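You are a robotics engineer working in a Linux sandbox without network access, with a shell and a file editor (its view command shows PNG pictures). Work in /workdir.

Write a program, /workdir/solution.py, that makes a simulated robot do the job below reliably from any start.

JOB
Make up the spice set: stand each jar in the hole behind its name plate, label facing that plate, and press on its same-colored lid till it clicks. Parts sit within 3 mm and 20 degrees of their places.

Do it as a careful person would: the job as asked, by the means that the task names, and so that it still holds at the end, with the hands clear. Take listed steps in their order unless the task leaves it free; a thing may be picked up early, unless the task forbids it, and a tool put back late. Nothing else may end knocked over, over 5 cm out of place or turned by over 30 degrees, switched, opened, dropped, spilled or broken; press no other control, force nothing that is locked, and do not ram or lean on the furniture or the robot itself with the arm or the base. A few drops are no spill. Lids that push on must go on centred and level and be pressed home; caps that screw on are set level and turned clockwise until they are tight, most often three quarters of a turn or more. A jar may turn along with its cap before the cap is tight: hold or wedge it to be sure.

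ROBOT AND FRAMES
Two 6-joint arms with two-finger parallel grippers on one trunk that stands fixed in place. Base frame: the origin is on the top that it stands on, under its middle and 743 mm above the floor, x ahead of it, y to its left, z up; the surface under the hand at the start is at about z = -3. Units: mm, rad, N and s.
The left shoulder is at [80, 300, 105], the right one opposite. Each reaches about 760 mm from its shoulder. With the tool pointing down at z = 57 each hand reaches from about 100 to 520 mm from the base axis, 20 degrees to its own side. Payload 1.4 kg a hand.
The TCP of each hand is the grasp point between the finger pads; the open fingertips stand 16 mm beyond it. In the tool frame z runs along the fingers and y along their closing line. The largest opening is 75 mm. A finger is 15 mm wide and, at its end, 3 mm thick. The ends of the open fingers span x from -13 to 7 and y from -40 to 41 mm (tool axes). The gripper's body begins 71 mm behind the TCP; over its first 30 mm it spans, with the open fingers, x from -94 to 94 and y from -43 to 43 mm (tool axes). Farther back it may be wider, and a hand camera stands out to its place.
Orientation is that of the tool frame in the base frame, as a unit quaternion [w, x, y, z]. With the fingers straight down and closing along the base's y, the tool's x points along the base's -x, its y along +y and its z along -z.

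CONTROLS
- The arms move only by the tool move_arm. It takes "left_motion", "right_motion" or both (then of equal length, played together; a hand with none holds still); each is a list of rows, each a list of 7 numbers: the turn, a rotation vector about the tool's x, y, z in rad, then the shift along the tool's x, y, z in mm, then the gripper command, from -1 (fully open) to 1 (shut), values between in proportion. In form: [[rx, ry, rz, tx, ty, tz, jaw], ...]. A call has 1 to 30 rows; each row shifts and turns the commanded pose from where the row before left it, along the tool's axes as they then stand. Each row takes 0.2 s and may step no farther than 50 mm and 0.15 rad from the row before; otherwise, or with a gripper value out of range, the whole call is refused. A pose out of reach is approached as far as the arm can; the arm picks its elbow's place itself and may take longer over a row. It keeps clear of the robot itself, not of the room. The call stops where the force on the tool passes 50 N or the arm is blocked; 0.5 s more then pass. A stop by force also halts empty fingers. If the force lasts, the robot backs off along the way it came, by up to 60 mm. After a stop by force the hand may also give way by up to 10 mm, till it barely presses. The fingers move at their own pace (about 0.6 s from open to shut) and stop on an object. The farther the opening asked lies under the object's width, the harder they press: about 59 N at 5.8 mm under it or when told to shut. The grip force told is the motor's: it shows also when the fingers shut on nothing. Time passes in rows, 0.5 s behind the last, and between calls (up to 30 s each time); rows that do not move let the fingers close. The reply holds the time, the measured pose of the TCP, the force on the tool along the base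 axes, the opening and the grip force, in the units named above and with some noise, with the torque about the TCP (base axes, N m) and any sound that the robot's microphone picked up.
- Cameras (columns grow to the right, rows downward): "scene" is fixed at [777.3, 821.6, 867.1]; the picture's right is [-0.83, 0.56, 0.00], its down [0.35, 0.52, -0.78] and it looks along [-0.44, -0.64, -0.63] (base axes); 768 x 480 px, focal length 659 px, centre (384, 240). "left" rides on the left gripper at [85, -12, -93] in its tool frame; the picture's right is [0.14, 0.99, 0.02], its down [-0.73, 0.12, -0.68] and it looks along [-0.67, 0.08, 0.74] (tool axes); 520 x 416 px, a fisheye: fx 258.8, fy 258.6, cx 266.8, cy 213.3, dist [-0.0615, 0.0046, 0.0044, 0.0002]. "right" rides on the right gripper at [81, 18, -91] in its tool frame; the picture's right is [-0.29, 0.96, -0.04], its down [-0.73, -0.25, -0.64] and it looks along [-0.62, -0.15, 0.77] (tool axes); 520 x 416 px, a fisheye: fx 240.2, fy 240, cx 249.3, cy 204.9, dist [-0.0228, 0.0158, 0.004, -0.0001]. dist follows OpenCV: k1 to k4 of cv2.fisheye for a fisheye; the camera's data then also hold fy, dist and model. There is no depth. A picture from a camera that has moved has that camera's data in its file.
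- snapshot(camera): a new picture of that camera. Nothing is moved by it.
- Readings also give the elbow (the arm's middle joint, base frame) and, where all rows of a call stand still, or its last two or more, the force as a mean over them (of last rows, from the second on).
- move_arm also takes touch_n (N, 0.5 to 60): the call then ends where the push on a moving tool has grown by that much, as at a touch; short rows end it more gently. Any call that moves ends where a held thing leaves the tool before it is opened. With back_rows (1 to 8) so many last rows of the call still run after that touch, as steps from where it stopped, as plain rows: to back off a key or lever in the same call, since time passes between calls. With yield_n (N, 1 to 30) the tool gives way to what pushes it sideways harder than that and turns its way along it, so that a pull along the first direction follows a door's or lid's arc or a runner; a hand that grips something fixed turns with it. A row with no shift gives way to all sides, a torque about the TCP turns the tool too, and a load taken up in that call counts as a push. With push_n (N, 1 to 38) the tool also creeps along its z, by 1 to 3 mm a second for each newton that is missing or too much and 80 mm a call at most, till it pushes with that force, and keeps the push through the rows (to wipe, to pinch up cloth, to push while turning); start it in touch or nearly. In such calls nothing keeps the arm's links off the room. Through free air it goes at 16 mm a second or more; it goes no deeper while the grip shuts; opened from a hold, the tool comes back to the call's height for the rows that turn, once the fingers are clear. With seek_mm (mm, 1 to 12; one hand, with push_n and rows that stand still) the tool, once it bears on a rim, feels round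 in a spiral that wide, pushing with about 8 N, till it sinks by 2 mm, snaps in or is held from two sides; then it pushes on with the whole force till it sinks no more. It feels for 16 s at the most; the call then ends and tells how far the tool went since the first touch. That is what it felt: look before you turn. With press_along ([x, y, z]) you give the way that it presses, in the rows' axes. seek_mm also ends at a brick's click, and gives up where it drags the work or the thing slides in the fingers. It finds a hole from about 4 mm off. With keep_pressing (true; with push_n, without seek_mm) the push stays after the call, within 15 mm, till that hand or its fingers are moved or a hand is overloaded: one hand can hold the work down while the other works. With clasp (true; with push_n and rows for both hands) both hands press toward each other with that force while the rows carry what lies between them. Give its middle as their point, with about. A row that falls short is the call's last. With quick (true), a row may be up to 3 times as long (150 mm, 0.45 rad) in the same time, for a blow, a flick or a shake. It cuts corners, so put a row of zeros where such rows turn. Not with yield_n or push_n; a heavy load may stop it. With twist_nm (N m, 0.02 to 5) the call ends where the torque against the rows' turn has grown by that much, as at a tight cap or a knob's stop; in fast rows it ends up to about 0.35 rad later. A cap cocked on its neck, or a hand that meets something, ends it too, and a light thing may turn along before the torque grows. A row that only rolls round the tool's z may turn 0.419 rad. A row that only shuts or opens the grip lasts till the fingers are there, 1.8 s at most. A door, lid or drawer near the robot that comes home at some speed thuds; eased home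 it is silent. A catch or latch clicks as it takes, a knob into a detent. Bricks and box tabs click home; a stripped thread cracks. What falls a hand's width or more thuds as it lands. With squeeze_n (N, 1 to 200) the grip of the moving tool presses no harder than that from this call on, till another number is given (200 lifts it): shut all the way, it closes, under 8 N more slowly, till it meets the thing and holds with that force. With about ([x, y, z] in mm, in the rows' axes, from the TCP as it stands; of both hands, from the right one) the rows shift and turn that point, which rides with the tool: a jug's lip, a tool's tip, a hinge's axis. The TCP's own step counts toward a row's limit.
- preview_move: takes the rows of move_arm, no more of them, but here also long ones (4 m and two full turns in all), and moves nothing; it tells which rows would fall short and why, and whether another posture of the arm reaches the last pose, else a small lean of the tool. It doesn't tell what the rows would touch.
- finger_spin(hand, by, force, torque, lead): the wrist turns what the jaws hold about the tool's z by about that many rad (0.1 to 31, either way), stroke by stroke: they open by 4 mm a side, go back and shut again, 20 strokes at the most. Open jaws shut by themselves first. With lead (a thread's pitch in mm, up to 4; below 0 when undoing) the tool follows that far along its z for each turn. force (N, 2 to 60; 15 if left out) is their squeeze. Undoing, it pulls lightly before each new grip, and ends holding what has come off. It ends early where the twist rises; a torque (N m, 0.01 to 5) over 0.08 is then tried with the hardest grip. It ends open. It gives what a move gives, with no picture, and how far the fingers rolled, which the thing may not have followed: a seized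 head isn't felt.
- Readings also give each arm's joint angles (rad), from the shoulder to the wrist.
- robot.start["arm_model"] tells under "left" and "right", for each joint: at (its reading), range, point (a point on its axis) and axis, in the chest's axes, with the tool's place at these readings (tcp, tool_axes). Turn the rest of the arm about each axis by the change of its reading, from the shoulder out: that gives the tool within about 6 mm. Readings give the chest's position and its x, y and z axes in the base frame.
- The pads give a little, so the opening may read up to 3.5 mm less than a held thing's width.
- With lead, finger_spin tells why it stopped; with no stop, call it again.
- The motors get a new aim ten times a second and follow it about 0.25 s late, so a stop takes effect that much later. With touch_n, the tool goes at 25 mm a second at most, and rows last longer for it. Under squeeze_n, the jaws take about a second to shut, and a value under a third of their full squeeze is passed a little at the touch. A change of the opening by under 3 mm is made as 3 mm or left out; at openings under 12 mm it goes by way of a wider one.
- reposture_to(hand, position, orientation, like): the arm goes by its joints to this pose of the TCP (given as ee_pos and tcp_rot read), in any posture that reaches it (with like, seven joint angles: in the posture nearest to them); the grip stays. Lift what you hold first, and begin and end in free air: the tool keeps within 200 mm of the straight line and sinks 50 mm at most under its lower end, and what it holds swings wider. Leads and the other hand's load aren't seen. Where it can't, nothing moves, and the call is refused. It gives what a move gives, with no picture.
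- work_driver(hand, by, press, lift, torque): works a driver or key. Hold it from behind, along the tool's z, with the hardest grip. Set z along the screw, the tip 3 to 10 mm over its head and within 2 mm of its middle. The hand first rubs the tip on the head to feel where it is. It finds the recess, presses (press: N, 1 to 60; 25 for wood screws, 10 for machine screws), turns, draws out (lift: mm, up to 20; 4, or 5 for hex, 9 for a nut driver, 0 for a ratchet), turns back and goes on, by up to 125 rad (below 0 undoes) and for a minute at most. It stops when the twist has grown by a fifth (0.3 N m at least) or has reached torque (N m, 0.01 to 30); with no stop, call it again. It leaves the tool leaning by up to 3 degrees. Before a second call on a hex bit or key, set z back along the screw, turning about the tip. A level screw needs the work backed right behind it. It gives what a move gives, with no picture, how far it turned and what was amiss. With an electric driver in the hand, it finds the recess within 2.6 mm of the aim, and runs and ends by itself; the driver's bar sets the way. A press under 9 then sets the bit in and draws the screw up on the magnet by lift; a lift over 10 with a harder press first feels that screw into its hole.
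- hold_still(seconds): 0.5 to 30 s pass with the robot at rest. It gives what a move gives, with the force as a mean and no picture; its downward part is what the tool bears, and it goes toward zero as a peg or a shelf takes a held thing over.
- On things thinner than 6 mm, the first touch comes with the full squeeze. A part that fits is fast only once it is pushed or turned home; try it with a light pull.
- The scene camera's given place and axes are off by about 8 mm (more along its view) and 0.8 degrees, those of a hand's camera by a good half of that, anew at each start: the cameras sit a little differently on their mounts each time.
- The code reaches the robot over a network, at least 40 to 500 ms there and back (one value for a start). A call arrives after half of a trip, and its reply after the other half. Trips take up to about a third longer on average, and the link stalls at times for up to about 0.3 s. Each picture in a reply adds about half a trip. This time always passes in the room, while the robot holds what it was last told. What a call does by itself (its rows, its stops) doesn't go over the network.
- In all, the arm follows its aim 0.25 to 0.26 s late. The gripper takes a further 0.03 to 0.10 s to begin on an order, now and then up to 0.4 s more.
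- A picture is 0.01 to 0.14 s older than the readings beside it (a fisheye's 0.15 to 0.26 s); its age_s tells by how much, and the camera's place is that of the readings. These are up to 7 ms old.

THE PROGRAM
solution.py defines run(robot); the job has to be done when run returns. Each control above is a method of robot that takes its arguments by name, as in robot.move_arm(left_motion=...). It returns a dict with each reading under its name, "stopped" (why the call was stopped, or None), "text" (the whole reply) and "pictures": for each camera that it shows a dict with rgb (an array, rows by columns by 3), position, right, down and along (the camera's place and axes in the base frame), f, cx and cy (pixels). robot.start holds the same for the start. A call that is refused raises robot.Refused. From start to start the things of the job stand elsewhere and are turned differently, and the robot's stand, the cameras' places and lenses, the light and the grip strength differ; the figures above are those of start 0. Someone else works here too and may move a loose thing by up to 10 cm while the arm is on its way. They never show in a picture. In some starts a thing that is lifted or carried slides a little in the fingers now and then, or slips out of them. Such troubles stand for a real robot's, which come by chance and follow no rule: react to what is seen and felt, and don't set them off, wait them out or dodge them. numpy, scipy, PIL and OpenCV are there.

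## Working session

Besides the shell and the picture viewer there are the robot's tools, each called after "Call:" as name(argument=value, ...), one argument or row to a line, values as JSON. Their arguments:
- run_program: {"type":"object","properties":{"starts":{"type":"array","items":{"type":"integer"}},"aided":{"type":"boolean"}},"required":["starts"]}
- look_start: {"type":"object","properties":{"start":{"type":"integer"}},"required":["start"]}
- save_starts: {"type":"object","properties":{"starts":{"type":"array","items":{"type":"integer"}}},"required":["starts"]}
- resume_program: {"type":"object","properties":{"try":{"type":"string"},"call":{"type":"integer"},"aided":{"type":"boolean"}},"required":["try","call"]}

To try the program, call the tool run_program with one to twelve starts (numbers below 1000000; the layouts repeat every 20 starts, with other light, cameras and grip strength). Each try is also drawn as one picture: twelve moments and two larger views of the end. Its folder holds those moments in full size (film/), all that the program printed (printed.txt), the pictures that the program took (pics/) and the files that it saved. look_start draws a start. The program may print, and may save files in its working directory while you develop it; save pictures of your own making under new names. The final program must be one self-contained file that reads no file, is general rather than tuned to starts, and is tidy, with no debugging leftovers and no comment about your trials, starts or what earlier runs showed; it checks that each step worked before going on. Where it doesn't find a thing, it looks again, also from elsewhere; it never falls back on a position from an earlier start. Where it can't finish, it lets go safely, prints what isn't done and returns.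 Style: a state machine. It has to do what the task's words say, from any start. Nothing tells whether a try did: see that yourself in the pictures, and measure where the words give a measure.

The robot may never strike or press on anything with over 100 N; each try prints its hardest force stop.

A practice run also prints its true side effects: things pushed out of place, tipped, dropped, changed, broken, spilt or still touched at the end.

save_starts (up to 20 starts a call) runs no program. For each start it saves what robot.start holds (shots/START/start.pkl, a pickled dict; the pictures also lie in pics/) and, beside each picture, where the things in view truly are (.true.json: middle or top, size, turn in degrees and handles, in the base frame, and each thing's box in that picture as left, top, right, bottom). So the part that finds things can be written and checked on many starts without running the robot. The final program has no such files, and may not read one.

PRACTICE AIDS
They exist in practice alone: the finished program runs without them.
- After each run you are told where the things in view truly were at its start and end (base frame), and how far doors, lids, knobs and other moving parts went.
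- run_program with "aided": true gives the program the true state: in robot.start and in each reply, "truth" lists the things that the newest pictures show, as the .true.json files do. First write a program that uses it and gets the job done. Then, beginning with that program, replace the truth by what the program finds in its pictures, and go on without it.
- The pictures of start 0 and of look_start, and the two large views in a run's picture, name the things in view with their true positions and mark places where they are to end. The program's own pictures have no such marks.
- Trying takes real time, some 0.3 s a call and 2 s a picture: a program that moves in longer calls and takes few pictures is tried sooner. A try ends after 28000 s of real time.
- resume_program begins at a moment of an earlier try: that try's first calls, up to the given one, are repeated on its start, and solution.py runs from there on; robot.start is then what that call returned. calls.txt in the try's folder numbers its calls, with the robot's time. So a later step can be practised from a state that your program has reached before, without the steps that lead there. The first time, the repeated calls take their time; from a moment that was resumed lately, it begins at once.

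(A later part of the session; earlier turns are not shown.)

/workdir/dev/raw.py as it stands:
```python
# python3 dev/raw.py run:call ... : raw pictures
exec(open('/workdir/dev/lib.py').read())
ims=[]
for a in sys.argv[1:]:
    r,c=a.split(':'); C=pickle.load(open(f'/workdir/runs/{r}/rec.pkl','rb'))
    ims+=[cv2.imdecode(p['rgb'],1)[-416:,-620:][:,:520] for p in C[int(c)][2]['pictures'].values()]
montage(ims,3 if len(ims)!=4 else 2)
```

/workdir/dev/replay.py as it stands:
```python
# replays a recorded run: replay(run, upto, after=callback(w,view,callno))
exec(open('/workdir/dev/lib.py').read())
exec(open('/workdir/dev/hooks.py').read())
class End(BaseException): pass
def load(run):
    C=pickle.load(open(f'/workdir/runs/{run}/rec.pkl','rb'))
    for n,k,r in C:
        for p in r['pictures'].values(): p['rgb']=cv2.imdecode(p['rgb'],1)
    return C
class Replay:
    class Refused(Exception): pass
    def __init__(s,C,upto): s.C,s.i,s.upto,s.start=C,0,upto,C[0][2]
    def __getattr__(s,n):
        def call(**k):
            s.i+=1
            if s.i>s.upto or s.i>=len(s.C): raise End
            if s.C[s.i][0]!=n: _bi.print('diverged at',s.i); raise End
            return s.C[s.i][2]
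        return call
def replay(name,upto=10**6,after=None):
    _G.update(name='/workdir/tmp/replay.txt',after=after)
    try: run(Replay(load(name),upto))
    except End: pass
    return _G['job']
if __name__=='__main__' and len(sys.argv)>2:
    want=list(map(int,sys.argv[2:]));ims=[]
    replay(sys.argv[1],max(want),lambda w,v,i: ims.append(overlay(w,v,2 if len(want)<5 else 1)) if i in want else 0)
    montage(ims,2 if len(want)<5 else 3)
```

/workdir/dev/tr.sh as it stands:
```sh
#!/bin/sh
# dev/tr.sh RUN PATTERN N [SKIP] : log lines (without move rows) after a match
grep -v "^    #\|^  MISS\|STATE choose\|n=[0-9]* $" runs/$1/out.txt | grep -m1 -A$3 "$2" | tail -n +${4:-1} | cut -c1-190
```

Call:
run_program(
  starts=[16,22,23,27,28,29,30,32,33,34],
  aided=true,
)

```text
start 16: the program ran to its end; ended at 1115 s after 460 calls; force stops 0; side effects: sp sage lid was dropped, not set down; picture: runs/016_start16/film.png
truly, at the start (base frame, mm): wooden spice rack middle [468.0, 4.0, 14.0], turned -87.0 degrees; basil jar middle [487.0, 188.0, 29.0], turned -72.0 degrees; chili jar middle [362.0, 419.0, 29.0], turned 37.0 degrees; curry jar middle [388.0, 304.0, 29.0], turned -118.0 degrees; sage jar middle [304.0, 122.0, 29.0], turned -106.0 degrees; clove jar middle [367.0, 189.0, 29.0], turned -47.0 degrees; mace jar middle [239.0, 254.0, 29.0], turned -40.0 degrees; green jar lid middle [214.0, -123.0, 12.0], turned 100.0 degrees; red jar lid middle [466.0, -274.0, 12.0], turned 122.0 degrees; yellow jar lid middle [276.0, -51.0, 12.0], turned 69.0 degrees; blue jar lid middle [378.0, -339.0, 12.0], turned -134.0 degrees; black jar lid middle [227.0, -188.0, 12.0], turned 100.0 degrees; pink jar lid middle [333.0, -214.0, 12.0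], turned 141.0 degrees; kraft paper roll middle [216.0, 477.0, 122.0], turned 127.0 degrees; tall plastic beaker middle [655.0, -247.0, 57.0], turned -170.0 degrees; polka dot tree ornament middle [547.0, 514.0, 75.0], turned 56.0 degrees
truly, at the end (base frame, mm): wooden spice rack middle [468.0, 4.0, 14.0], turned -87.0 degrees; basil jar middle [521.0, 85.0, 43.0], turned -88.0 degrees; chili jar middle [525.0, 8.0, 43.0], turned -89.0 degrees; curry jar middle [530.0, -72.0, 43.0], turned -86.0 degrees; sage jar middle [431.0, 80.0, 43.0], turned -87.0 degrees; clove jar middle [434.0, 1.0, 43.0], turned -87.0 degrees; mace jar middle [439.0, -76.0, 43.0], turned -86.0 degrees; green jar lid middle [521.0, 85.0, 84.0], turned 105.0 degrees; red jar lid middle [525.0, 8.0, 84.0], turned -131.0 degrees; yellow jar lid middle [530.0, -72.0, 84.0], turned -49.0 degrees; blue jar lid middle [481.0, 0.0, 46.0], turned -70.0 degrees; black jar lid middle [434.0, 1.0, 84.0], turned 40.0 degrees; pink jar lid middle [439.0, -76.0, 84.0], turned -115.0 degrees; kraft paper roll middle [216.0, 477.0, 122.0], turned 127.0 degrees; white bulb middle [331.0, 578.0, 27.0], turned 33.0 degrees; drilled wooden block middle [330.0, 650.0, 6.0], turned -147.0 degrees
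Not done: the blue lid has not clicked onto its jar.

start 22: the program ran to its end; ended at 1040 s after 453 calls; force stops 0; side effects: sp clove lid was dropped, not set down; picture: runs/016_start22/film.png
truly, at the start (base frame, mm): wooden spice rack middle [500.0, -24.0, 14.0], turned 21.0 degrees; basil jar middle [377.0, 247.0, 30.0], turned 16.0 degrees; chili jar middle [288.0, 223.0, 30.0], turned -87.0 degrees; curry jar middle [468.0, 252.0, 30.0], turned -115.0 degrees; sage jar middle [158.0, 41.0, 30.0], turned 67.0 degrees; clove jar middle [298.0, 98.0, 30.0], turned 69.0 degrees; mace jar middle [188.0, 194.0, 30.0], turned -82.0 degrees; green jar lid middle [242.0, -285.0, 13.0], turned 105.0 degrees; red jar lid middle [532.0, -333.0, 13.0], turned 123.0 degrees; yellow jar lid middle [400.0, -199.0, 13.0], turned 134.0 degrees; blue jar lid middle [387.0, -386.0, 13.0], turned 90.0 degrees; black jar lid middle [340.0, -92.0, 13.0], turned 117.0 degrees; pink jar lid middle [410.0, -265.0, 13.0], turned 60.0 degrees; kraft paper roll middle [472.0, 474.0, 122.0], turned 151.0 degrees; red peg light middle [258.0, 440.0, 24.0], turned 159.0 degrees; red peg light middle [274.0, 482.0, 24.0], turned 159.0 degrees
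truly, at the end (base frame, mm): wooden spice rack middle [500.0, -24.0, 14.0], turned 21.0 degrees; basil jar middle [401.0, 2.0, 45.0], turned 22.0 degrees; chili jar middle [479.0, 32.0, 45.0], turned 18.0 degrees; curry jar middle [556.0, 61.0, 45.0], turned 22.0 degrees; sage jar middle [437.0, -86.0, 45.0], turned 19.0 degrees; clove jar middle [514.0, -57.0, 45.0], turned 22.0 degrees; mace jar middle [589.0, -27.0, 45.0], turned 17.0 degrees; green jar lid middle [401.0, 2.0, 87.0], turned 49.0 degrees; red jar lid middle [479.0, 32.0, 87.0], turned 97.0 degrees; yellow jar lid middle [556.0, 61.0, 87.0], turned 144.0 degrees; blue jar lid middle [437.0, -86.0, 87.0], turned 34.0 degrees; black jar lid middle [457.0, -26.0, 47.0], turned 4.0 degrees; pink jar lid middle [589.0, -27.0, 87.0], turned 160.0 degrees; red peg light middle [258.0, 440.0, 24.0], turned 159.0 degrees; red peg light middle [217.0, 456.0, 24.0], turned 159.0 degrees; red peg light middle [274.0, 482.0, 24.0], turned 159.0 degrees
carry: the arm fell short
approach: the arm fell short
Not done: the black lid has not clicked onto its jar.

start 23: the program ran to its end; ended at 705 s after 366 calls; force stops 0; side effects: none; picture: runs/016_start23/film.png
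truly, at the start (base frame, mm): wooden spice rack middle [339.0, 80.0, 10.0], turned -100.0 degrees; basil jar middle [516.0, 237.0, 26.0], turned -108.0 degrees; chili jar middle [327.0, 456.0, 26.0], turned -43.0 degrees; curry jar middle [428.0, 329.0, 26.0], turned -102.0 degrees; sage jar middle [333.0, 245.0, 26.0], turned -93.0 degrees; clove jar middle [404.0, 232.0, 26.0], turned 3.0 degrees; mace jar middle [252.0, 319.0, 26.0], turned -87.0 degrees; green jar lid middle [191.0, -177.0, 9.0], turned 100.0 degrees; red jar lid middle [469.0, -242.0, 9.0], turned -154.0 degrees; yellow jar lid middle [475.0, -81.0, 9.0], turned 73.0 degrees; blue jar lid middle [281.0, -268.0, 9.0], turned 100.0 degrees; black jar lid middle [157.0, 16.0, 9.0], turned 121.0 degrees; pink jar lid middle [363.0, -196.0, 9.0], turned 69.0 degrees; stoneware mixing bowl middle [295.0, -574.0, 201.0], turned 25.0 degrees; black canister middle [524.0, -587.0, 212.0], turned 91.0 degrees; yellow peg light middle [385.0, 621.0, 21.0], turned 72.0 degrees
truly, at the end (base frame, mm): wooden spice rack middle [339.0, 80.0, 10.0], turned -100.0 degrees; basil jar middle [412.0, 149.0, 41.0], turned -100.0 degrees; chili jar middle [397.0, 70.0, 41.0], turned -101.0 degrees; curry jar middle [382.0, -9.0, 41.0], turned -100.0 degrees; sage jar middle [319.0, 164.0, 41.0], turned -100.0 degrees; clove jar middle [305.0, 86.0, 41.0], turned -100.0 degrees; mace jar middle [292.0, 9.0, 41.0], turned -100.0 degrees; green jar lid middle [412.0, 149.0, 82.0], turned 78.0 degrees; red jar lid middle [397.0, 70.0, 82.0], turned -146.0 degrees; yellow jar lid middle [382.0, -9.0, 82.0], turned 105.0 degrees; blue jar lid middle [319.0, 164.0, 82.0], turned -127.0 degrees; black jar lid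 middle [305.0, 86.0, 82.0], turned 117.0 degrees; pink jar lid middle [292.0, 9.0, 82.0], turned 109.0 degrees; stoneware mixing bowl middle [295.0, -574.0, 201.0], turned 25.0 degrees; yellow peg light middle [385.0, 621.0, 21.0], turned 72.0 degrees; red peg light middle [342.0, 635.0, 21.0], turned 72.0 degrees
The spice set is made up.

start 27: the program ran to its end; ended at 692 s after 337 calls; force stops 0; side effects: none; picture: runs/016_start27/film.png
truly, at the start (base frame, mm): wooden spice rack middle [253.0, -69.0, 5.0], turned 5.0 degrees; basil jar middle [480.0, 103.0, 19.0], turned -77.0 degrees; chili jar middle [146.0, 124.0, 19.0], turned 115.0 degrees; curry jar middle [410.0, 284.0, 19.0], turned -42.0 degrees; sage jar middle [233.0, 82.0, 19.0], turned -102.0 degrees; clove jar middle [361.0, 95.0, 19.0], turned -62.0 degrees; mace jar middle [372.0, 195.0, 19.0], turned -107.0 degrees; green jar lid middle [243.0, -249.0, 4.0], turned 117.0 degrees; red jar lid middle [425.0, -381.0, 4.0], turned -106.0 degrees; yellow jar lid middle [482.0, -110.0, 4.0], turned -45.0 degrees; blue jar lid middle [349.0, -401.0, 4.0], turned -49.0 degrees; black jar lid middle [377.0, -232.0, 4.0], turned 28.0 degrees; pink jar lid middle [492.0, -239.0, 4.0], turned 119.0 degrees; red peg light middle [360.0, 442.0, 14.0], turned 142.0 degrees; red peg light middle [385.0, 473.0, 14.0], turned 142.0 degrees; red peg light middle [330.0, 465.0, 14.0], turned 142.0 degrees
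truly, at the end (base frame, mm): wooden spice rack middle [253.0, -69.0, 5.0], turned 5.0 degrees; basil jar middle [178.0, -24.0, 32.0], turned 5.0 degrees; chili jar middle [248.0, -17.0, 32.0], turned 6.0 degrees; curry jar middle [319.0, -10.0, 32.0], turned 6.0 degrees; sage jar middle [186.0, -106.0, 32.0], turned 6.0 degrees; clove jar middle [257.0, -99.0, 32.0], turned 4.0 degrees; mace jar middle [327.0, -92.0, 32.0], turned 5.0 degrees; green jar lid middle [178.0, -24.0, 68.0], turned 175.0 degrees; red jar lid middle [248.0, -17.0, 68.0], turned 55.0 degrees; yellow jar lid middle [319.0, -10.0, 68.0], turned -38.0 degrees; blue jar lid middle [186.0, -106.0, 68.0], turned -142.0 degrees; black jar lid middle [257.0, -99.0, 68.0], turned 35.0 degrees; pink jar lid middle [327.0, -92.0, 68.0], turned -10.0 degrees; red peg light middle [360.0, 442.0, 14.0], turned 142.0 degrees; red peg light middle [330.0, 465.0, 14.0], turned 142.0 degrees; yellow peg light middle [301.0, 489.0, 14.0], turned 142.0 degrees
The spice set is made up.

start 28: the program ran to its end; ended at 1166 s after 557 calls; force stops 0; side effects: none; picture: runs/016_start28/film.png
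truly, at the start (base frame, mm): wooden spice rack middle [370.0, 10.0, 10.0], turned 170.0 degrees; basil jar middle [526.0, 114.0, 24.0], turned -125.0 degrees; chili jar middle [392.0, 355.0, 24.0], turned -85.0 degrees; curry jar middle [484.0, 294.0, 24.0], turned -85.0 degrees; sage jar middle [248.0, 169.0, 24.0], turned -139.0 degrees; clove jar middle [384.0, 165.0, 24.0], turned 97.0 degrees; mace jar middle [413.0, 223.0, 24.0], turned -105.0 degrees; green jar lid middle [144.0, -129.0, 9.0], turned 159.0 degrees; red jar lid middle [461.0, -327.0, 9.0], turned 103.0 degrees; yellow jar lid middle [366.0, -225.0, 9.0], turned 70.0 degrees; blue jar lid middle [296.0, -393.0, 9.0], turned 68.0 degrees; black jar lid middle [285.0, -153.0, 9.0], turned 44.0 degrees; pink jar lid middle [455.0, -236.0, 9.0], turned 72.0 degrees; yellow peg light middle [427.0, 427.0, 20.0], turned 81.0 degrees; red peg light middle [387.0, 434.0, 20.0], turned 81.0 degrees; red peg light middle [346.0, 440.0, 20.0], turned 81.0 degrees
truly, at the end (base frame, mm): wooden spice rack middle [370.0, 10.0, 10.0], turned 170.0 degrees; basil jar middle [430.0, -53.0, 37.0], turned 169.0 degrees; chili jar middle [360.0, -39.0, 37.0], turned 170.0 degrees; curry jar middle [292.0, -26.0, 37.0], turned 170.0 degrees; sage jar middle [444.0, 29.0, 37.0], turned 171.0 degrees; clove jar middle [375.0, 41.0, 37.0], turned 171.0 degrees; mace jar middle [306.0, 52.0, 37.0], turned 171.0 degrees; green jar lid middle [430.0, -53.0, 73.0], turned -7.0 degrees; red jar lid middle [360.0, -39.0, 73.0], turned -150.0 degrees; yellow jar lid middle [292.0, -26.0, 73.0], turned 64.0 degrees; blue jar lid middle [444.0, 29.0, 73.0], turned 36.0 degrees; black jar lid middle [375.0, 41.0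, 73.0], turned -22.0 degrees; pink jar lid middle [306.0, 52.0, 73.0], turned 108.0 degrees; red peg light middle [346.0, 440.0, 20.0], turned 81.0 degrees; red peg light middle [387.0, 434.0, 20.0], turned 81.0 degrees; red peg light middle [352.0, 478.0, 20.0], turned 81.0 degrees
align: the arm fell short
align: the arm fell short
The spice set is made up.

start 29: the program ran to its end; ended at 718 s after 342 calls; force stops 0; side effects: sp curry was dropped, not set down; picture: runs/016_start29/film.png
truly, at the start (base frame, mm): wooden spice rack middle [176.0, -41.0, 6.0], turned -89.0 degrees; basil jar middle [329.0, 183.0, 21.0], turned 65.0 degrees; chili jar middle [154.0, 213.0, 21.0], turned -52.0 degrees; curry jar middle [417.0, 231.0, 21.0], turned -2.0 degrees; sage jar middle [369.0, 5.0, 21.0], turned -114.0 degrees; clove jar middle [477.0, 102.0, 21.0], turned -60.0 degrees; mace jar middle [240.0, 141.0, 21.0], turned -66.0 degrees; green jar lid middle [194.0, -274.0, 5.0], turned 118.0 degrees; red jar lid middle [539.0, -294.0, 5.0], turned 108.0 degrees; yellow jar lid middle [481.0, -90.0, 5.0], turned 46.0 degrees; blue jar lid middle [344.0, -290.0, 5.0], turned 112.0 degrees; black jar lid middle [432.0, -216.0, 5.0], turned 110.0 degrees; pink jar lid middle [534.0, -183.0, 5.0], turned 112.0 degrees; white bulb middle [280.0, 520.0, 19.0], turned 87.0 degrees; yellow peg light middle [233.0, 485.0, 14.0], turned 87.0 degrees; yellow peg light middle [235.0, 523.0, 14.0], turned 87.0 degrees
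truly, at the end (base frame, mm): wooden spice rack middle [175.0, -41.0, 6.0], turned -89.0 degrees; basil jar middle [227.0, 36.0, 35.0], turned -89.0 degrees; chili jar middle [229.0, -41.0, 35.0], turned -89.0 degrees; curry jar middle [232.0, -116.0, 35.0], turned -90.0 degrees; sage jar middle [142.0, 33.0, 35.0], turned -89.0 degrees; clove jar middle [142.0, -41.0, 35.0], turned -89.0 degrees; mace jar middle [144.0, -118.0, 35.0], turned -89.0 degrees; green jar lid middle [227.0, 36.0, 74.0], turned -26.0 degrees; red jar lid middle [229.0, -41.0, 74.0], turned 137.0 degrees; yellow jar lid middle [232.0, -116.0, 74.0], turned -40.0 degrees; blue jar lid middle [142.0, 33.0, 74.0], turned 137.0 degrees; black jar lid middle [142.0, -41.0, 74.0], turned -53.0 degrees; pink jar lid middle [144.0, -118.0, 74.0], turned 119.0 degrees; yellow peg light middle [233.0, 485.0, 14.0], turned 87.0 degrees; red peg light middle [194.0, 488.0, 14.0], turned 87.0 degrees; white bulb middle [280.0, 520.0, 19.0], turned 87.0 degrees
grip: the fingers did not close on the red lid
The spice set is made up.

start 30: the program ran to its end; ended at 804 s after 393 calls; force stops 0; side effects: sp chili was dropped, not set down; picture: runs/016_start30/film.png
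truly, at the start (base frame, mm): wooden spice rack middle [445.0, 25.0, 14.0], turned 9.0 degrees; basil jar middle [424.0, 163.0, 30.0], turned -69.0 degrees; chili jar middle [176.0, 364.0, 30.0], turned 83.0 degrees; curry jar middle [265.0, 270.0, 30.0], turned -97.0 degrees; sage jar middle [164.0, 118.0, 30.0], turned -83.0 degrees; clove jar middle [257.0, 138.0, 30.0], turned -80.0 degrees; mace jar middle [193.0, 237.0, 30.0], turned -76.0 degrees; green jar lid middle [352.0, -230.0, 13.0], turned 115.0 degrees; red jar lid middle [561.0, -284.0, 13.0], turned 107.0 degrees; yellow jar lid middle [456.0, -141.0, 13.0], turned 84.0 degrees; blue jar lid middle [260.0, -295.0, 13.0], turned 125.0 degrees; black jar lid middle [280.0, -160.0, 13.0], turned -65.0 degrees; pink jar lid middle [418.0, -215.0, 13.0], turned 24.0 degrees; red peg light middle [188.0, 489.0, 22.0], turned 140.0 degrees; yellow peg light middle [215.0, 521.0, 22.0], turned 140.0 degrees; yellow peg light middle [184.0, 546.0, 22.0], turned 140.0 degrees
truly, at the end (base frame, mm): wooden spice rack middle [445.0, 25.0, 14.0], turned 9.0 degrees; basil jar middle [356.0, 70.0, 45.0], turned 10.0 degrees; chili jar middle [433.0, 95.0, 49.0], turned 10.0 degrees; curry jar middle [517.0, 96.0, 45.0], turned 7.0 degrees; sage jar middle [371.0, -23.0, 45.0], turned 9.0 degrees; clove jar middle [451.0, -11.0, 45.0], turned 7.0 degrees; mace jar middle [531.0, 2.0, 45.0], turned 8.0 degrees; green jar lid middle [356.0, 70.0, 87.0], turned 103.0 degrees; red jar lid middle [561.0, -284.0, 13.0], turned 107.0 degrees; yellow jar lid middle [517.0, 96.0, 87.0], turned 118.0 degrees; blue jar lid middle [371.0, -23.0, 87.0], turned -164.0 degrees; black jar lid middle [451.0, -11.0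, 87.0], turned -56.0 degrees; pink jar lid middle [531.0, 2.0, 87.0], turned -45.0 degrees; red peg light middle [188.0, 489.0, 22.0], turned 140.0 degrees; yellow peg light middle [215.0, 521.0, 22.0], turned 140.0 degrees; yellow peg light middle [158.0, 514.0, 22.0], turned 140.0 degrees
grip: the arm fell short
Not done: the red jar does not stand in its hole with its label toward

start 32: the program ran to its end; ended at 928 s after 431 calls; force stops 0; side effects: none; picture: runs/016_start32/film.png
truly, at the start (base frame, mm): wooden spice rack middle [406.0, -49.0, 7.0], turned 15.0 degrees; basil jar middle [508.0, 158.0, 22.0], turned -75.0 degrees; chili jar middle [312.0, 292.0, 22.0], turned -126.0 degrees; curry jar middle [405.0, 222.0, 22.0], turned -31.0 degrees; sage jar middle [179.0, 40.0, 22.0], turned -2.0 degrees; clove jar middle [343.0, 134.0, 22.0], turned -52.0 degrees; mace jar middle [244.0, 180.0, 22.0], turned -68.0 degrees; green jar lid middle [189.0, -293.0, 6.0], turned -53.0 degrees; red jar lid middle [333.0, -307.0, 6.0], turned 47.0 degrees; yellow jar lid middle [425.0, -201.0, 6.0], turned -140.0 degrees; blue jar lid middle [319.0, -373.0, 6.0], turned 100.0 degrees; black jar lid middle [168.0, -127.0, 6.0], turned 119.0 degrees; pink jar lid middle [419.0, -293.0, 6.0], turned 107.0 degrees; red peg light middle [365.0, 413.0, 17.0], turned 114.0 degrees; red peg light middle [325.0, 395.0, 17.0], turned 114.0 degrees; yellow peg light middle [404.0, 431.0, 17.0], turned 114.0 degrees
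truly, at the end (base frame, mm): wooden spice rack middle [406.0, -49.0, 7.0], turned 15.0 degrees; basil jar middle [316.0, -13.0, 37.0], turned 14.0 degrees; chili jar middle [392.0, 6.0, 37.0], turned 14.0 degrees; curry jar middle [467.0, 25.0, 37.0], turned 12.0 degrees; sage jar middle [340.0, -101.0, 37.0], turned 15.0 degrees; clove jar middle [415.0, -83.0, 37.0], turned 13.0 degrees; mace jar middle [491.0, -61.0, 37.0], turned 14.0 degrees; green jar lid middle [316.0, -13.0, 77.0], turned -72.0 degrees; red jar lid middle [392.0, 6.0, 77.0], turned -4.0 degrees; yellow jar lid middle [467.0, 25.0, 77.0], turned -97.0 degrees; blue jar lid middle [409.0, -237.0, 7.0], turned 98.0 degrees; black jar lid middle [415.0, -83.0, 77.0], turned 64.0 degrees; pink jar lid middle [491.0, -61.0, 77.0], turned 82.0 degrees; red peg light middle [325.0, 395.0, 17.0], turned 114.0 degrees; red peg light middle [365.0, 413.0, 17.0], turned 114.0 degrees; yellow peg light middle [348.0, 450.0, 17.0], turned 114.0 degrees
search: zero-size array to reduction operation maximum which has no id
recover: the arm fell short
recover: the arm fell short
recover: the arm fell short
recover: the arm fell short
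recover: the arm fell short
recover: the arm fell short
recover: the arm fell short
recover: the arm fell short
recover: the arm fell short
recover: the arm fell short
recover: the arm fell short
recover: the arm fell short
recover: the arm fell short
recover: the arm fell short
recover: the arm fell short
recover: the arm fell short
recover: the arm fell short
recover: the arm fell short
recover: the arm fell short
recover: the arm fell short
recover: the arm fell short
recover: the arm fell short
recover: the arm fell short
recover: the arm fell short
recover: the arm fell short
recover: the arm fell short
finish: the arm fell short
Not done: the green jar does not stand in its hole with its label towa

start 33: the program ran to its end; ended at 1319 s after 592 calls; force stops 0; side effects: none; picture: runs/016_start33/film.png
truly, at the start (base frame, mm): wooden spice rack middle [360.0, -9.0, 6.0], turned 178.0 degrees; basil jar middle [442.0, 201.0, 21.0], turned -24.0 degrees; chili jar middle [231.0, 314.0, 21.0], turned -90.0 degrees; curry jar middle [404.0, 302.0, 21.0], turned -138.0 degrees; sage jar middle [239.0, 151.0, 21.0], turned -102.0 degrees; clove jar middle [307.0, 152.0, 21.0], turned -51.0 degrees; mace jar middle [344.0, 279.0, 21.0], turned -66.0 degrees; green jar lid middle [201.0, -184.0, 5.0], turned 76.0 degrees; red jar lid middle [517.0, -313.0, 5.0], turned 66.0 degrees; yellow jar lid middle [476.0, -185.0, 5.0], turned 58.0 degrees; blue jar lid middle [284.0, -364.0, 5.0], turned -152.0 degrees; black jar lid middle [292.0, -223.0, 5.0], turned 94.0 degrees; pink jar lid middle [262.0, -299.0, 5.0], turned 72.0 degrees; yellow peg light middle [414.0, 460.0, 18.0], turned 74.0 degrees; red peg light middle [371.0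, 473.0, 18.0], turned 74.0 degrees; polka dot tree ornament middle [593.0, 346.0, 68.0], turned 136.0 degrees
truly, at the end (base frame, mm): wooden spice rack middle [360.0, -9.0, 6.0], turned 178.0 degrees; basil jar middle [351.0, 151.0, 21.0], turned 128.0 degrees; chili jar middle [357.0, -64.0, 35.0], turned 177.0 degrees; curry jar middle [283.0, -61.0, 35.0], turned 178.0 degrees; sage jar middle [454.0, 151.0, 21.0], turned 170.0 degrees; clove jar middle [360.0, 24.0, 35.0], turned 178.0 degrees; mace jar middle [284.0, 26.0, 35.0], turned 178.0 degrees; green jar lid middle [201.0, -184.0, 5.0], turned 76.0 degrees; red jar lid middle [357.0, -64.0, 74.0], turned 43.0 degrees; yellow jar lid middle [283.0, -61.0, 74.0], turned 45.0 degrees; blue jar lid middle [284.0, -364.0, 5.0], turned -152.0 degrees; black jar lid middle [360.0, 24.0, 74.0], turned 3.0 degrees; pink jar lid middle [284.0, 26.0, 74.0], turned -174.0 degrees; red peg light middle [328.0, 485.0, 18.0], turned 74.0 degrees; red peg light middle [371.0, 473.0, 18.0], turned 74.0 degrees; yellow peg light middle [414.0, 460.0, 18.0], turned 74.0 degrees
align: the arm fell short
align: the arm fell short
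align: the arm fell short
align: the arm fell short
align: the arm fell short
align: the arm fell short
align: the arm fell short
align: the arm fell short
align: the arm fell short
Not done: the green jar does not stand in its hole with its label towa

start 34: the program ran to its end; ended at 933 s after 400 calls; force stops 0; side effects: sp sage was dropped, not set down; picture: runs/016_start34/film.png
truly, at the start (base frame, mm): wooden spice rack middle [387.0, -47.0, 16.0], turned 8.0 degrees; basil jar middle [471.0, 162.0, 32.0], turned -58.0 degrees; chili jar middle [409.0, 210.0, 32.0], turned -113.0 degrees; curry jar middle [367.0, 313.0, 32.0], turned -127.0 degrees; sage jar middle [197.0, 133.0, 32.0], turned -136.0 degrees; clove jar middle [372.0, 117.0, 32.0], turned -44.0 degrees; mace jar middle [329.0, 220.0, 32.0], turned -111.0 degrees; green jar lid middle [132.0, -205.0, 15.0], turned 82.0 degrees; red jar lid middle [226.0, -300.0, 15.0], turned 108.0 degrees; yellow jar lid middle [385.0, -224.0, 15.0], turned -105.0 degrees; blue jar lid middle [224.0, -399.0, 15.0], turned -42.0 degrees; black jar lid middle [191.0, -104.0, 15.0], turned 75.0 degrees; pink jar lid middle [477.0, -239.0, 15.0], turned 122.0 degrees; white bulb middle [347.0, 511.0, 32.0], turned 43.0 degrees; yellow peg light middle [282.0, 520.0, 27.0], turned 43.0 degrees; yellow peg light middle [313.0, 548.0, 27.0], turned 43.0 degrees
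truly, at the end (base frame, mm): wooden spice rack middle [387.0, -47.0, 16.0], turned 8.0 degrees; basil jar middle [301.0, -2.0, 46.0], turned 6.0 degrees; chili jar middle [379.0, 9.0, 46.0], turned 9.0 degrees; curry jar middle [456.0, 21.0, 46.0], turned 13.0 degrees; sage jar middle [313.0, -92.0, 46.0], turned 10.0 degrees; clove jar middle [392.0, -82.0, 46.0], turned 9.0 degrees; mace jar middle [471.0, -69.0, 46.0], turned 8.0 degrees; green jar lid middle [301.0, -2.0, 87.0], turned -83.0 degrees; red jar lid middle [379.0, 9.0, 87.0], turned -130.0 degrees; yellow jar lid middle [456.0, 21.0, 87.0], turned -81.0 degrees; blue jar lid middle [313.0, -92.0, 87.0], turned -71.0 degrees; black jar lid middle [171.0, 132.0, 17.0], turned -174.0 degrees; pink jar lid middle [471.0, -69.0, 87.0], turned 101.0 degrees; yellow peg light middle [282.0, 520.0, 27.0], turned 43.0 degrees; white bulb middle [347.0, 511.0, 32.0], turned 43.0 degrees; red peg light middle [252.0, 552.0, 27.0], turned 43.0 degrees
Not done: the black lid has not clicked onto its jar.
```

```bash
cd /workdir; grep -m1 -B20 "align: the arm fell" runs/016_start33/out.txt | grep -v "^STATE" | cut -c1-230 | tail -9; grep "PLAN\|DROP" runs/016_start33/out.txt | sed -n 1,14p | cut -c1-130; echo; grep -m1 -B6 "align: the arm fell" runs/016_start28/out.txt | cut -c1-230; echo; grep -m1 -B5 -A12 "zero-size" runs/016_start32/out.txt | cut -c1-260
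```

```text
    #159 l 3 rows t401 [231.7 140.9 77.9] F [0 0 2] w 61.6 
    #160 l 6 rows t403 [231.7 141.5 40.9] F [-0 -1 1] w 61.6 
    #161 l 3 rows t404 [231.2 141.1 40.7] F [-1 0 0] w 61.6 
    #162 l 2 rows t406 [230.6 141.3 39.9] F [1 -1 1] w 42.8 
    #163 l 6 rows t408 [228.9 143.2 64.3] F [0 -0 -1] w 42.8 
    #164 l 21 rows t413 [438.0 13.1 113.2] F [2 -2 2] w 42.8 
  LOOK #165 left n=5 HELD blue jar seen d[0.0 -0.3 -0.6][0.4 -0.1 -0.1] err[-0.4 0.3 1.1] lean 3/3
    #166 l 6 rows t416 [445.0 1.8 97.8] F [2 -4 4] w 42.8 
PRINT align: the arm fell short
  PLAN green jar left from [442 200 -0] lean 0>0 tilt 24>24 az 70 to [433 -67 14] az -88 final cost 5.9 cpu 0.2
DROP green jar in carry row 18 of 26
  PLAN red jar left from [190 394 -0] lean 0>0 tilt 10>10 az 70 to [358 -65 14] az -23 final cost 6.0 cpu 0.2
  PLAN green jar left from [435 6 34] lean 56>0 tilt 38>-18 az -77 to [440 150 0] az -130 STAGE cost 7.3 cpu 4.1
  PLAN blue jar left from [240 151 0] lean 0>0 tilt 17>17 az 30 to [436 20 14] az -50 final cost 5.4 cpu 0.2
  PLAN blue jar left from [445 149 0] lean 0>0 tilt 10>10 az 60 to [436 20 14] az -20 final cost 5.4 cpu 0.2
  PLAN green jar left from [439 3 38] lean 69>0 tilt 51>-18 az -78 to [485 240 0] az -110 STAGE cost 9.0 cpu 5.1
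  PLAN blue jar left from [452 150 0] lean 0>0 tilt 17>17 az 0 to [436 20 14] az -80 final cost 5.4 cpu 0.2
  PLAN green jar right from [476 31 42] lean 66>0 tilt -26>40 az 156 to [380 -180 0] az -30 STAGE cost 8.3 cpu 4.2
  PLAN blue jar left from [461 150 -0] lean 0>0 tilt 24>24 az -30 to [436 20 14] az -110 final cost 6.0 cpu 0.2
  PLAN green jar left from [464 5 65] lean 86>0 tilt 46>-40 az -42 to [215 150 0] az -130 STAGE cost 14.6 cpu 6.8
  PLAN blue jar left from [443 150 0] lean 0>0 tilt -0>0 az -70 to [436 20 14] az -148 final cost 7.0 cpu 0.2
  PLAN blue jar left from [455 150 0] lean 0>0 tilt 17>17 az -120 to [436 20 14] az 32 final cost 6.3 cpu 0.2
  PLAN green jar left from [422 -8 53] lean 77>0 tilt -37>40 az 85 to [380 -180 0] az -60 STAGE cost 13.9 cpu 5.8

    #148 r 5 rows t355 [242.3 179.8 84.5] F [-0 -1 -1] w 39.6 
STATE carry #148 t355 
    #149 r 19 rows t359 [438.8 37.6 127.9] F [0 2 7] w 39.6 
STATE align #149 t359 
  LOOK #150 right n=5 HELD blue jar seen d[0.9 0.2 -1.4][0.2 -0.3 -0.1] err[-0.3 -0.7 -0.2] lean 2/1
    #151 r 6 rows t362 [438.6 36.4 125.0] F [-5 -2 11] w 39.6 
PRINT align: the arm fell short

    #375 r 15 rows t849 [362.0 -101.9 134.7] F [-1 -1 -0] w 74.8 
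  LOOK #376 right n=1 LOST rack ; MISSED green jar err[9.4 -49.3 -3.0] lean 5/0; MISSED red jar err[-9.3 -13.8 0.5] lean 3/0; OFF yellow jar err[-24.8 29.5 -3.2] lean 2/0; MISSED pink jar err[23.5 49.4 -6.7] lean 4/0; LOST black jar ; FOUND blue lid [543 -208 
  LOOK #377 scene n=3 OFF green jar err[-109.0 598.0 212.3] lean 19/0; OFF red jar err[-149.0 360.3 -42.9] lean 54/0; OFF yellow jar err[-23.5 472.4 48.0] lean 47/0; FOUND blue jar [-698 181 -0]err[-1038.8 281.1 48.1] lean 1/0; MOVED pink jar [-822 537 -0]err[
STATE choose #377 t849 
STATE search #377 t849 rack
PRINT search: zero-size array to reduction operation maximum which has no identity
STATE recover #377 t849 
    #378 r 3 rows t854 [361.6 -101.3 134.5] F [-0 -0 0] w 74.8 
    #379 r 30 rows t861 [176.0 -327.3 177.2] F [0 0 -3] w 74.8 
    #380 r 30 rows t862 [174.4 -328.1 176.2] F [1 -1 -1] w 74.8  right hand out of reach, approached as far as the arm can: row 1 (row 1: the arm can't take that pose from this posture; short by 9.0 mm and 0.035 rad)
PRINT recover: the arm fell short
STATE recover #380 t862 
    #381 r 3 rows t864 [174.4 -328.3 176.2] F [0 -0 0] w 74.8 
    #382 r 30 rows t864 [173.9 -326.7 175.8] F [1 -0 0] w 74.8  right hand out of reach, approached as far as the arm can: row 1 (row 1: the arm can't take that pose from this posture; short by 8.0 mm and 0.017 rad)
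PRINT recover: the arm fell short
STATE recover #382 t864 
    #383 r 3 rows t866 [174.0 -326.6 175.7] F [1 -0 0] w 74.8 
    #384 r 30 rows t868 [136.7 -327.2 188.9] F [0 0 -0] w 74.8  right hand out of reach, approached as far as the arm can: row 5 (row 5: joint 4 at its end (1 is at the shoulder); short by 9.0 mm and 0.017 rad)
```

```bash
cd /workdir && grep -m1 -A24 "PLAN green jar left from .435" runs/016_start33/out.txt | grep -v "^STATE [cs]" | cut -c1-170; echo; dev/tr.sh 016_start32 "DROP blue lid" 14 4| cut -c1-150;  echo; dev/tr.sh 016_start30 "DROP red jar" 16 4| cut -c1-150; grep -m1 -B6 "grip: the arm fell" runs/016_start30/out.txt | cut -c1-100; grep "PLAN red jar" runs/016_start30/out.txt; dev/tr.sh 016_start34 "DROP black lid" 70 4 | grep -v "STATE" | head -12 | cut -c1-130
```

```text
  PLAN green jar left from [435 6 34] lean 56>0 tilt 38>-18 az -77 to [440 150 0] az -130 STAGE cost 7.3 cpu 4.1
STATE approach #152 t380 
    #153 l 15 rows t389 [424.7 42.1 108.5] F [2 -1 0] w 61.6 
  LOOK #154 left n=5 MISSED green jar err[-4.2 -1.2 2.8] lean 56/57
  LOOK #155 left n=5 MISSED green jar err[-4.2 -1.1 2.8] lean 56/57
  PLAN blue jar left from [240 151 0] lean 0>0 tilt 17>17 az 30 to [436 20 14] az -50 final cost 5.4 cpu 0.2
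STATE approach #155 t389 
    #156 l 22 rows t397 [231.9 143.7 85.4] F [0 -0 1] w 61.6 
  LOOK #157 left n=5 
    #158 l 3 rows t400 [232.8 141.6 79.3] F [1 -0 0] w 61.6 
    #159 l 3 rows t401 [231.7 140.9 77.9] F [0 0 2] w 61.6 
STATE grip #159 t401 
    #160 l 6 rows t403 [231.7 141.5 40.9] F [-0 -1 1] w 61.6 
    #161 l 3 rows t404 [231.2 141.1 40.7] F [-1 0 0] w 61.6 
    #162 l 2 rows t406 [230.6 141.3 39.9] F [1 -1 1] w 42.8 
    #163 l 6 rows t408 [228.9 143.2 64.3] F [0 -0 -1] w 42.8 
    #164 l 21 rows t413 [438.0 13.1 113.2] F [2 -2 2] w 42.8 
STATE align #164 t413 
  LOOK #165 left n=5 HELD blue jar seen d[0.0 -0.3 -0.6][0.4 -0.1 -0.1] err[-0.4 0.3 1.1] lean 3/3
    #166 l 6 rows t416 [445.0 1.8 97.8] F [2 -4 4] w 42.8 
PRINT align: the arm fell short
STATE recover #166 t416 
    #167 l 4 rows t418 [446.3 0.4 100.8] F [-1 2 -1] w 42.8 

PRINT The blue lid slipped out of the fingers.
STATE search #314 t686 blue lid
  LOOK #317 right n=7 FOUND blue lid [418 -227 25]err[-0.3 0.3 0.1] lean 123/126
STATE search #317 t691 blue lid
  PLAN blue lid right from [417 -228 25] lean 122>126 tilt 8>4 az 75 to [410 -225 25] az -90 STAGE cost 19.2 cpu 4.2
STATE approach #319 t696 
STATE grip #325 t714 
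STATE carry #329 t721 
STATE align #331 t730 
  LOOK #332 right n=2 HELD blue lid seen d[1.1 0.1 0.3][0.0 0.6 0.1] err[-0.3 0.5 2.5] lean 127/132
STATE lower #334 t734 
STATE release #335 t735 

PRINT The red jar slipped out of the fingers.
STATE search #124 t264 red jar
STATE search #128 t273 red jar
STATE search #131 t278 red jar
STATE search #134 t283 red jar
STATE search #137 t292 red jar
STATE search #140 t299 red jar
STATE search #145 t308 red jar
STATE search #148 t313 red jar
STATE search #152 t321 red jar
STATE search #155 t327 red jar
STATE search #158 t333 red jar
STATE search #161 t338 red jar
STATE search #164 t346 red jar
    #210 l 7 rows t454 [417.5 165.4 51.6] F [-1 1 2] w 64.8 
    #211 l 3 rows t455 [417.9 166.8 49.5] F [-4 4 3] w 64.8 
    #212 l 3 rows t456 [417.9 166.8 49.2] F [-2 3 4] w 64.8 
    #213 l 3 rows t458 [418.1 167.0 48.6] F [-3 5 5] w 64.8 
    #214 l 3 rows t459 [418.3 167.2 48.2] F [-4 5 6] w 64.8 
    #215 l 3 rows t460 [418.3 167.2 48.3] F [-4 6 8] w 64.8 
PRINT grip: the arm fell short
  PLAN red jar left from [176 363 0] lean 0>0 tilt 10>10 az -20 to [435 83 15] az -95 final cost 9.6 cpu 0.2
  PLAN red jar left from [437 63 35] lean 52>0 tilt 34>-18 az -86 to [440 195 0] az 80 STAGE cost 7.2 cpu 4.6
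  PLAN red jar left from [436 62 39] lean 60>0 tilt 42>-18 az -78 to [440 195 0] az 80 STAGE cost 7.8 cpu 4.8
PRINT The black lid slipped out of the fingers.
  LOOK #320 right n=4 FOUND black lid [339 -478 14]err[172.2 -621.5 6.2] lean 53/126
  LOOK #322 right n=6 MOVED black lid [393 -540 20]err[223.9 -658.3 -4.3] lean 119/126
  LOOK #324 right n=0 LOST black lid 
  PLAN green lid right from [133 -204 0] lean 0>0 tilt -10>-10 az 10 to [302 -2 73] az 167 final cost 6.8 cpu 0.2
  LOOK #353 right n=3 MOVED green lid [166 -258 -0]err[0.7 -0.5 0.5] lean 0/0
  PLAN green lid right from [166 -257 0] lean 0>0 tilt -10>-10 az -30 to [302 -2 73] az 167 final cost 7.3 cpu 0.2
  LOOK #368 right n=5 HELD green lid seen d[0.5 0.3 -0.7][-0.1 -0.3 -0.0] err[0.5 -0.2 0.9] lean 0/1
  PLAN blue lid right from [225 -399 -0] lean 0>0 tilt 10>10 az 30 to [314 -92 73] az 2 final cost 5.2 cpu 0.2
  LOOK #388 right n=5 HELD blue lid seen d[1.0 0.2 -0.8][-0.3 -0.2 0.0] err[0.0 0.4 0.6] lean 0/1
PRINT Not done: the black lid has not clicked onto its jar.
END scale 1.036 holes [0, 1, 2, 3, 5, 4] cpu 120 MB 347
```

```bash
cd /workdir && python3 dev/raw.py 016_start33:154 016_start30:128 016_start30:131; (for r in 33 30 34 16 22 28; do echo 016_start$r; done | xargs -P2 -n1 python3 dev/mkdata.py > tmp/mk.txt 2>&1 &) ; grep -c "STATE search" runs/016_start34/out.txt;  grep "black lid" runs/016_start34/out.txt | tail -n +4 | sed 's/STATE search.*/S/' | cut -c1-90 | tr '\n' ' '; echo; for x in "16 blue" "22 black"; do set -- $x; grep "$2 lid" runs/016_start$1/out.txt | sed -n '/DROP/,$p' | sed 's/STATE search.*/S/' | cut -c1-90 | tr '\n' ' '; echo; done
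```

```text
29
PRINT The black lid slipped out of the fingers. S S S S S S S S S S S S S S S   LOOK #320 right n=4 FOUND black lid [339 -478 14]err[172.2 -621.5 6.2] lean 53/126 S   LOOK #322 right n=6 MOVED black lid [393 -540 20]err[223.9 -658.3 -4.3] lean 119/126 S   LOOK #324 right n=0 LOST black lid  S S S S S S S PRINT Not done: the black lid has not clicked onto its jar. 
DROP blue lid in carry row 21 of 28 PRINT The blue lid slipped out of the fingers. S S S S S S S S S S S S S S S S S S S S S   LOOK #342 left n=11 FOUND blue lid [481 -10 58]err[5.3 2.7 2.6] lean 116/125 S   LOOK #345 right n=7 LOST blue lid  S S   LOOK #387 right n=6 HELD yellow lid seen d[0.3 0.1 -0.5][0.1 -0.7 -0.1] err[-0.5 -0.8 0.   LOOK #398 right n=4 MISSED blue lid err[-0.3 -3.2 3.3] lean 117/125   PLAN blue lid left from [466 -1 59] lean 117>126 tilt 23>14 az -10 to [290 75 25] az 60    LOOK #402 left n=7 OFF blue lid err[-0.3 -3.1 3.3] lean 117/125   LOOK #403 left n=7 OFF blue lid err[-0.3 -3.1 3.3] lean 117/125   LOOK #415 right n=7 FOUND blue lid [465 1 58]err[-1.5 -5.7 4.7] lean 105/125; HELD black   LOOK #426 right n=7 MISSED blue lid err[-1.5 -5.7 4.7] lean 105/125   PLAN blue lid left from [465 1 58] lean 105>126 tilt 24>4 az -21 to [305 0 25] az -150 S   LOOK #429 left n=7 OFF blue lid err[-1.5 -5.8 4.7] lean 105/125   LOOK #430 left n=7 OFF blue lid err[-1.5 -5.8 4.7] lean 105/125 PRINT Not done: the blue lid has not clicked onto its jar. 
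DROP black lid in carry row 21 of 28 PRINT The black lid slipped out of the fingers. S S S S   LOOK #314 left n=4 FOUND black lid [80 195 24]err[-364.1 220.8 -35.4] lean 125/0 S   LOOK #316 left n=4 LOST black lid  S S S S S S S S S S S S S S S S S S S   LOOK #384 right n=6 FOUND black lid [313 -483 22]err[-137.6 -469.2 -19.4] lean 58/0   PLAN black lid right from [313 -483 22] lean 58>45 tilt 2>15 az -65 to [335 -300 13] az    PLAN black lid right from [313 -483 22] lean 58>126 tilt 42>-26 az -63 to [335 -300 26]    LOOK #392 right n=1 MISSED black lid err[-137.6 -469.3 -19.4] lean 58/0   LOOK #393 right n=1 LOST black lid  PRINT Not done: the black lid has not clicked onto its jar. 
```

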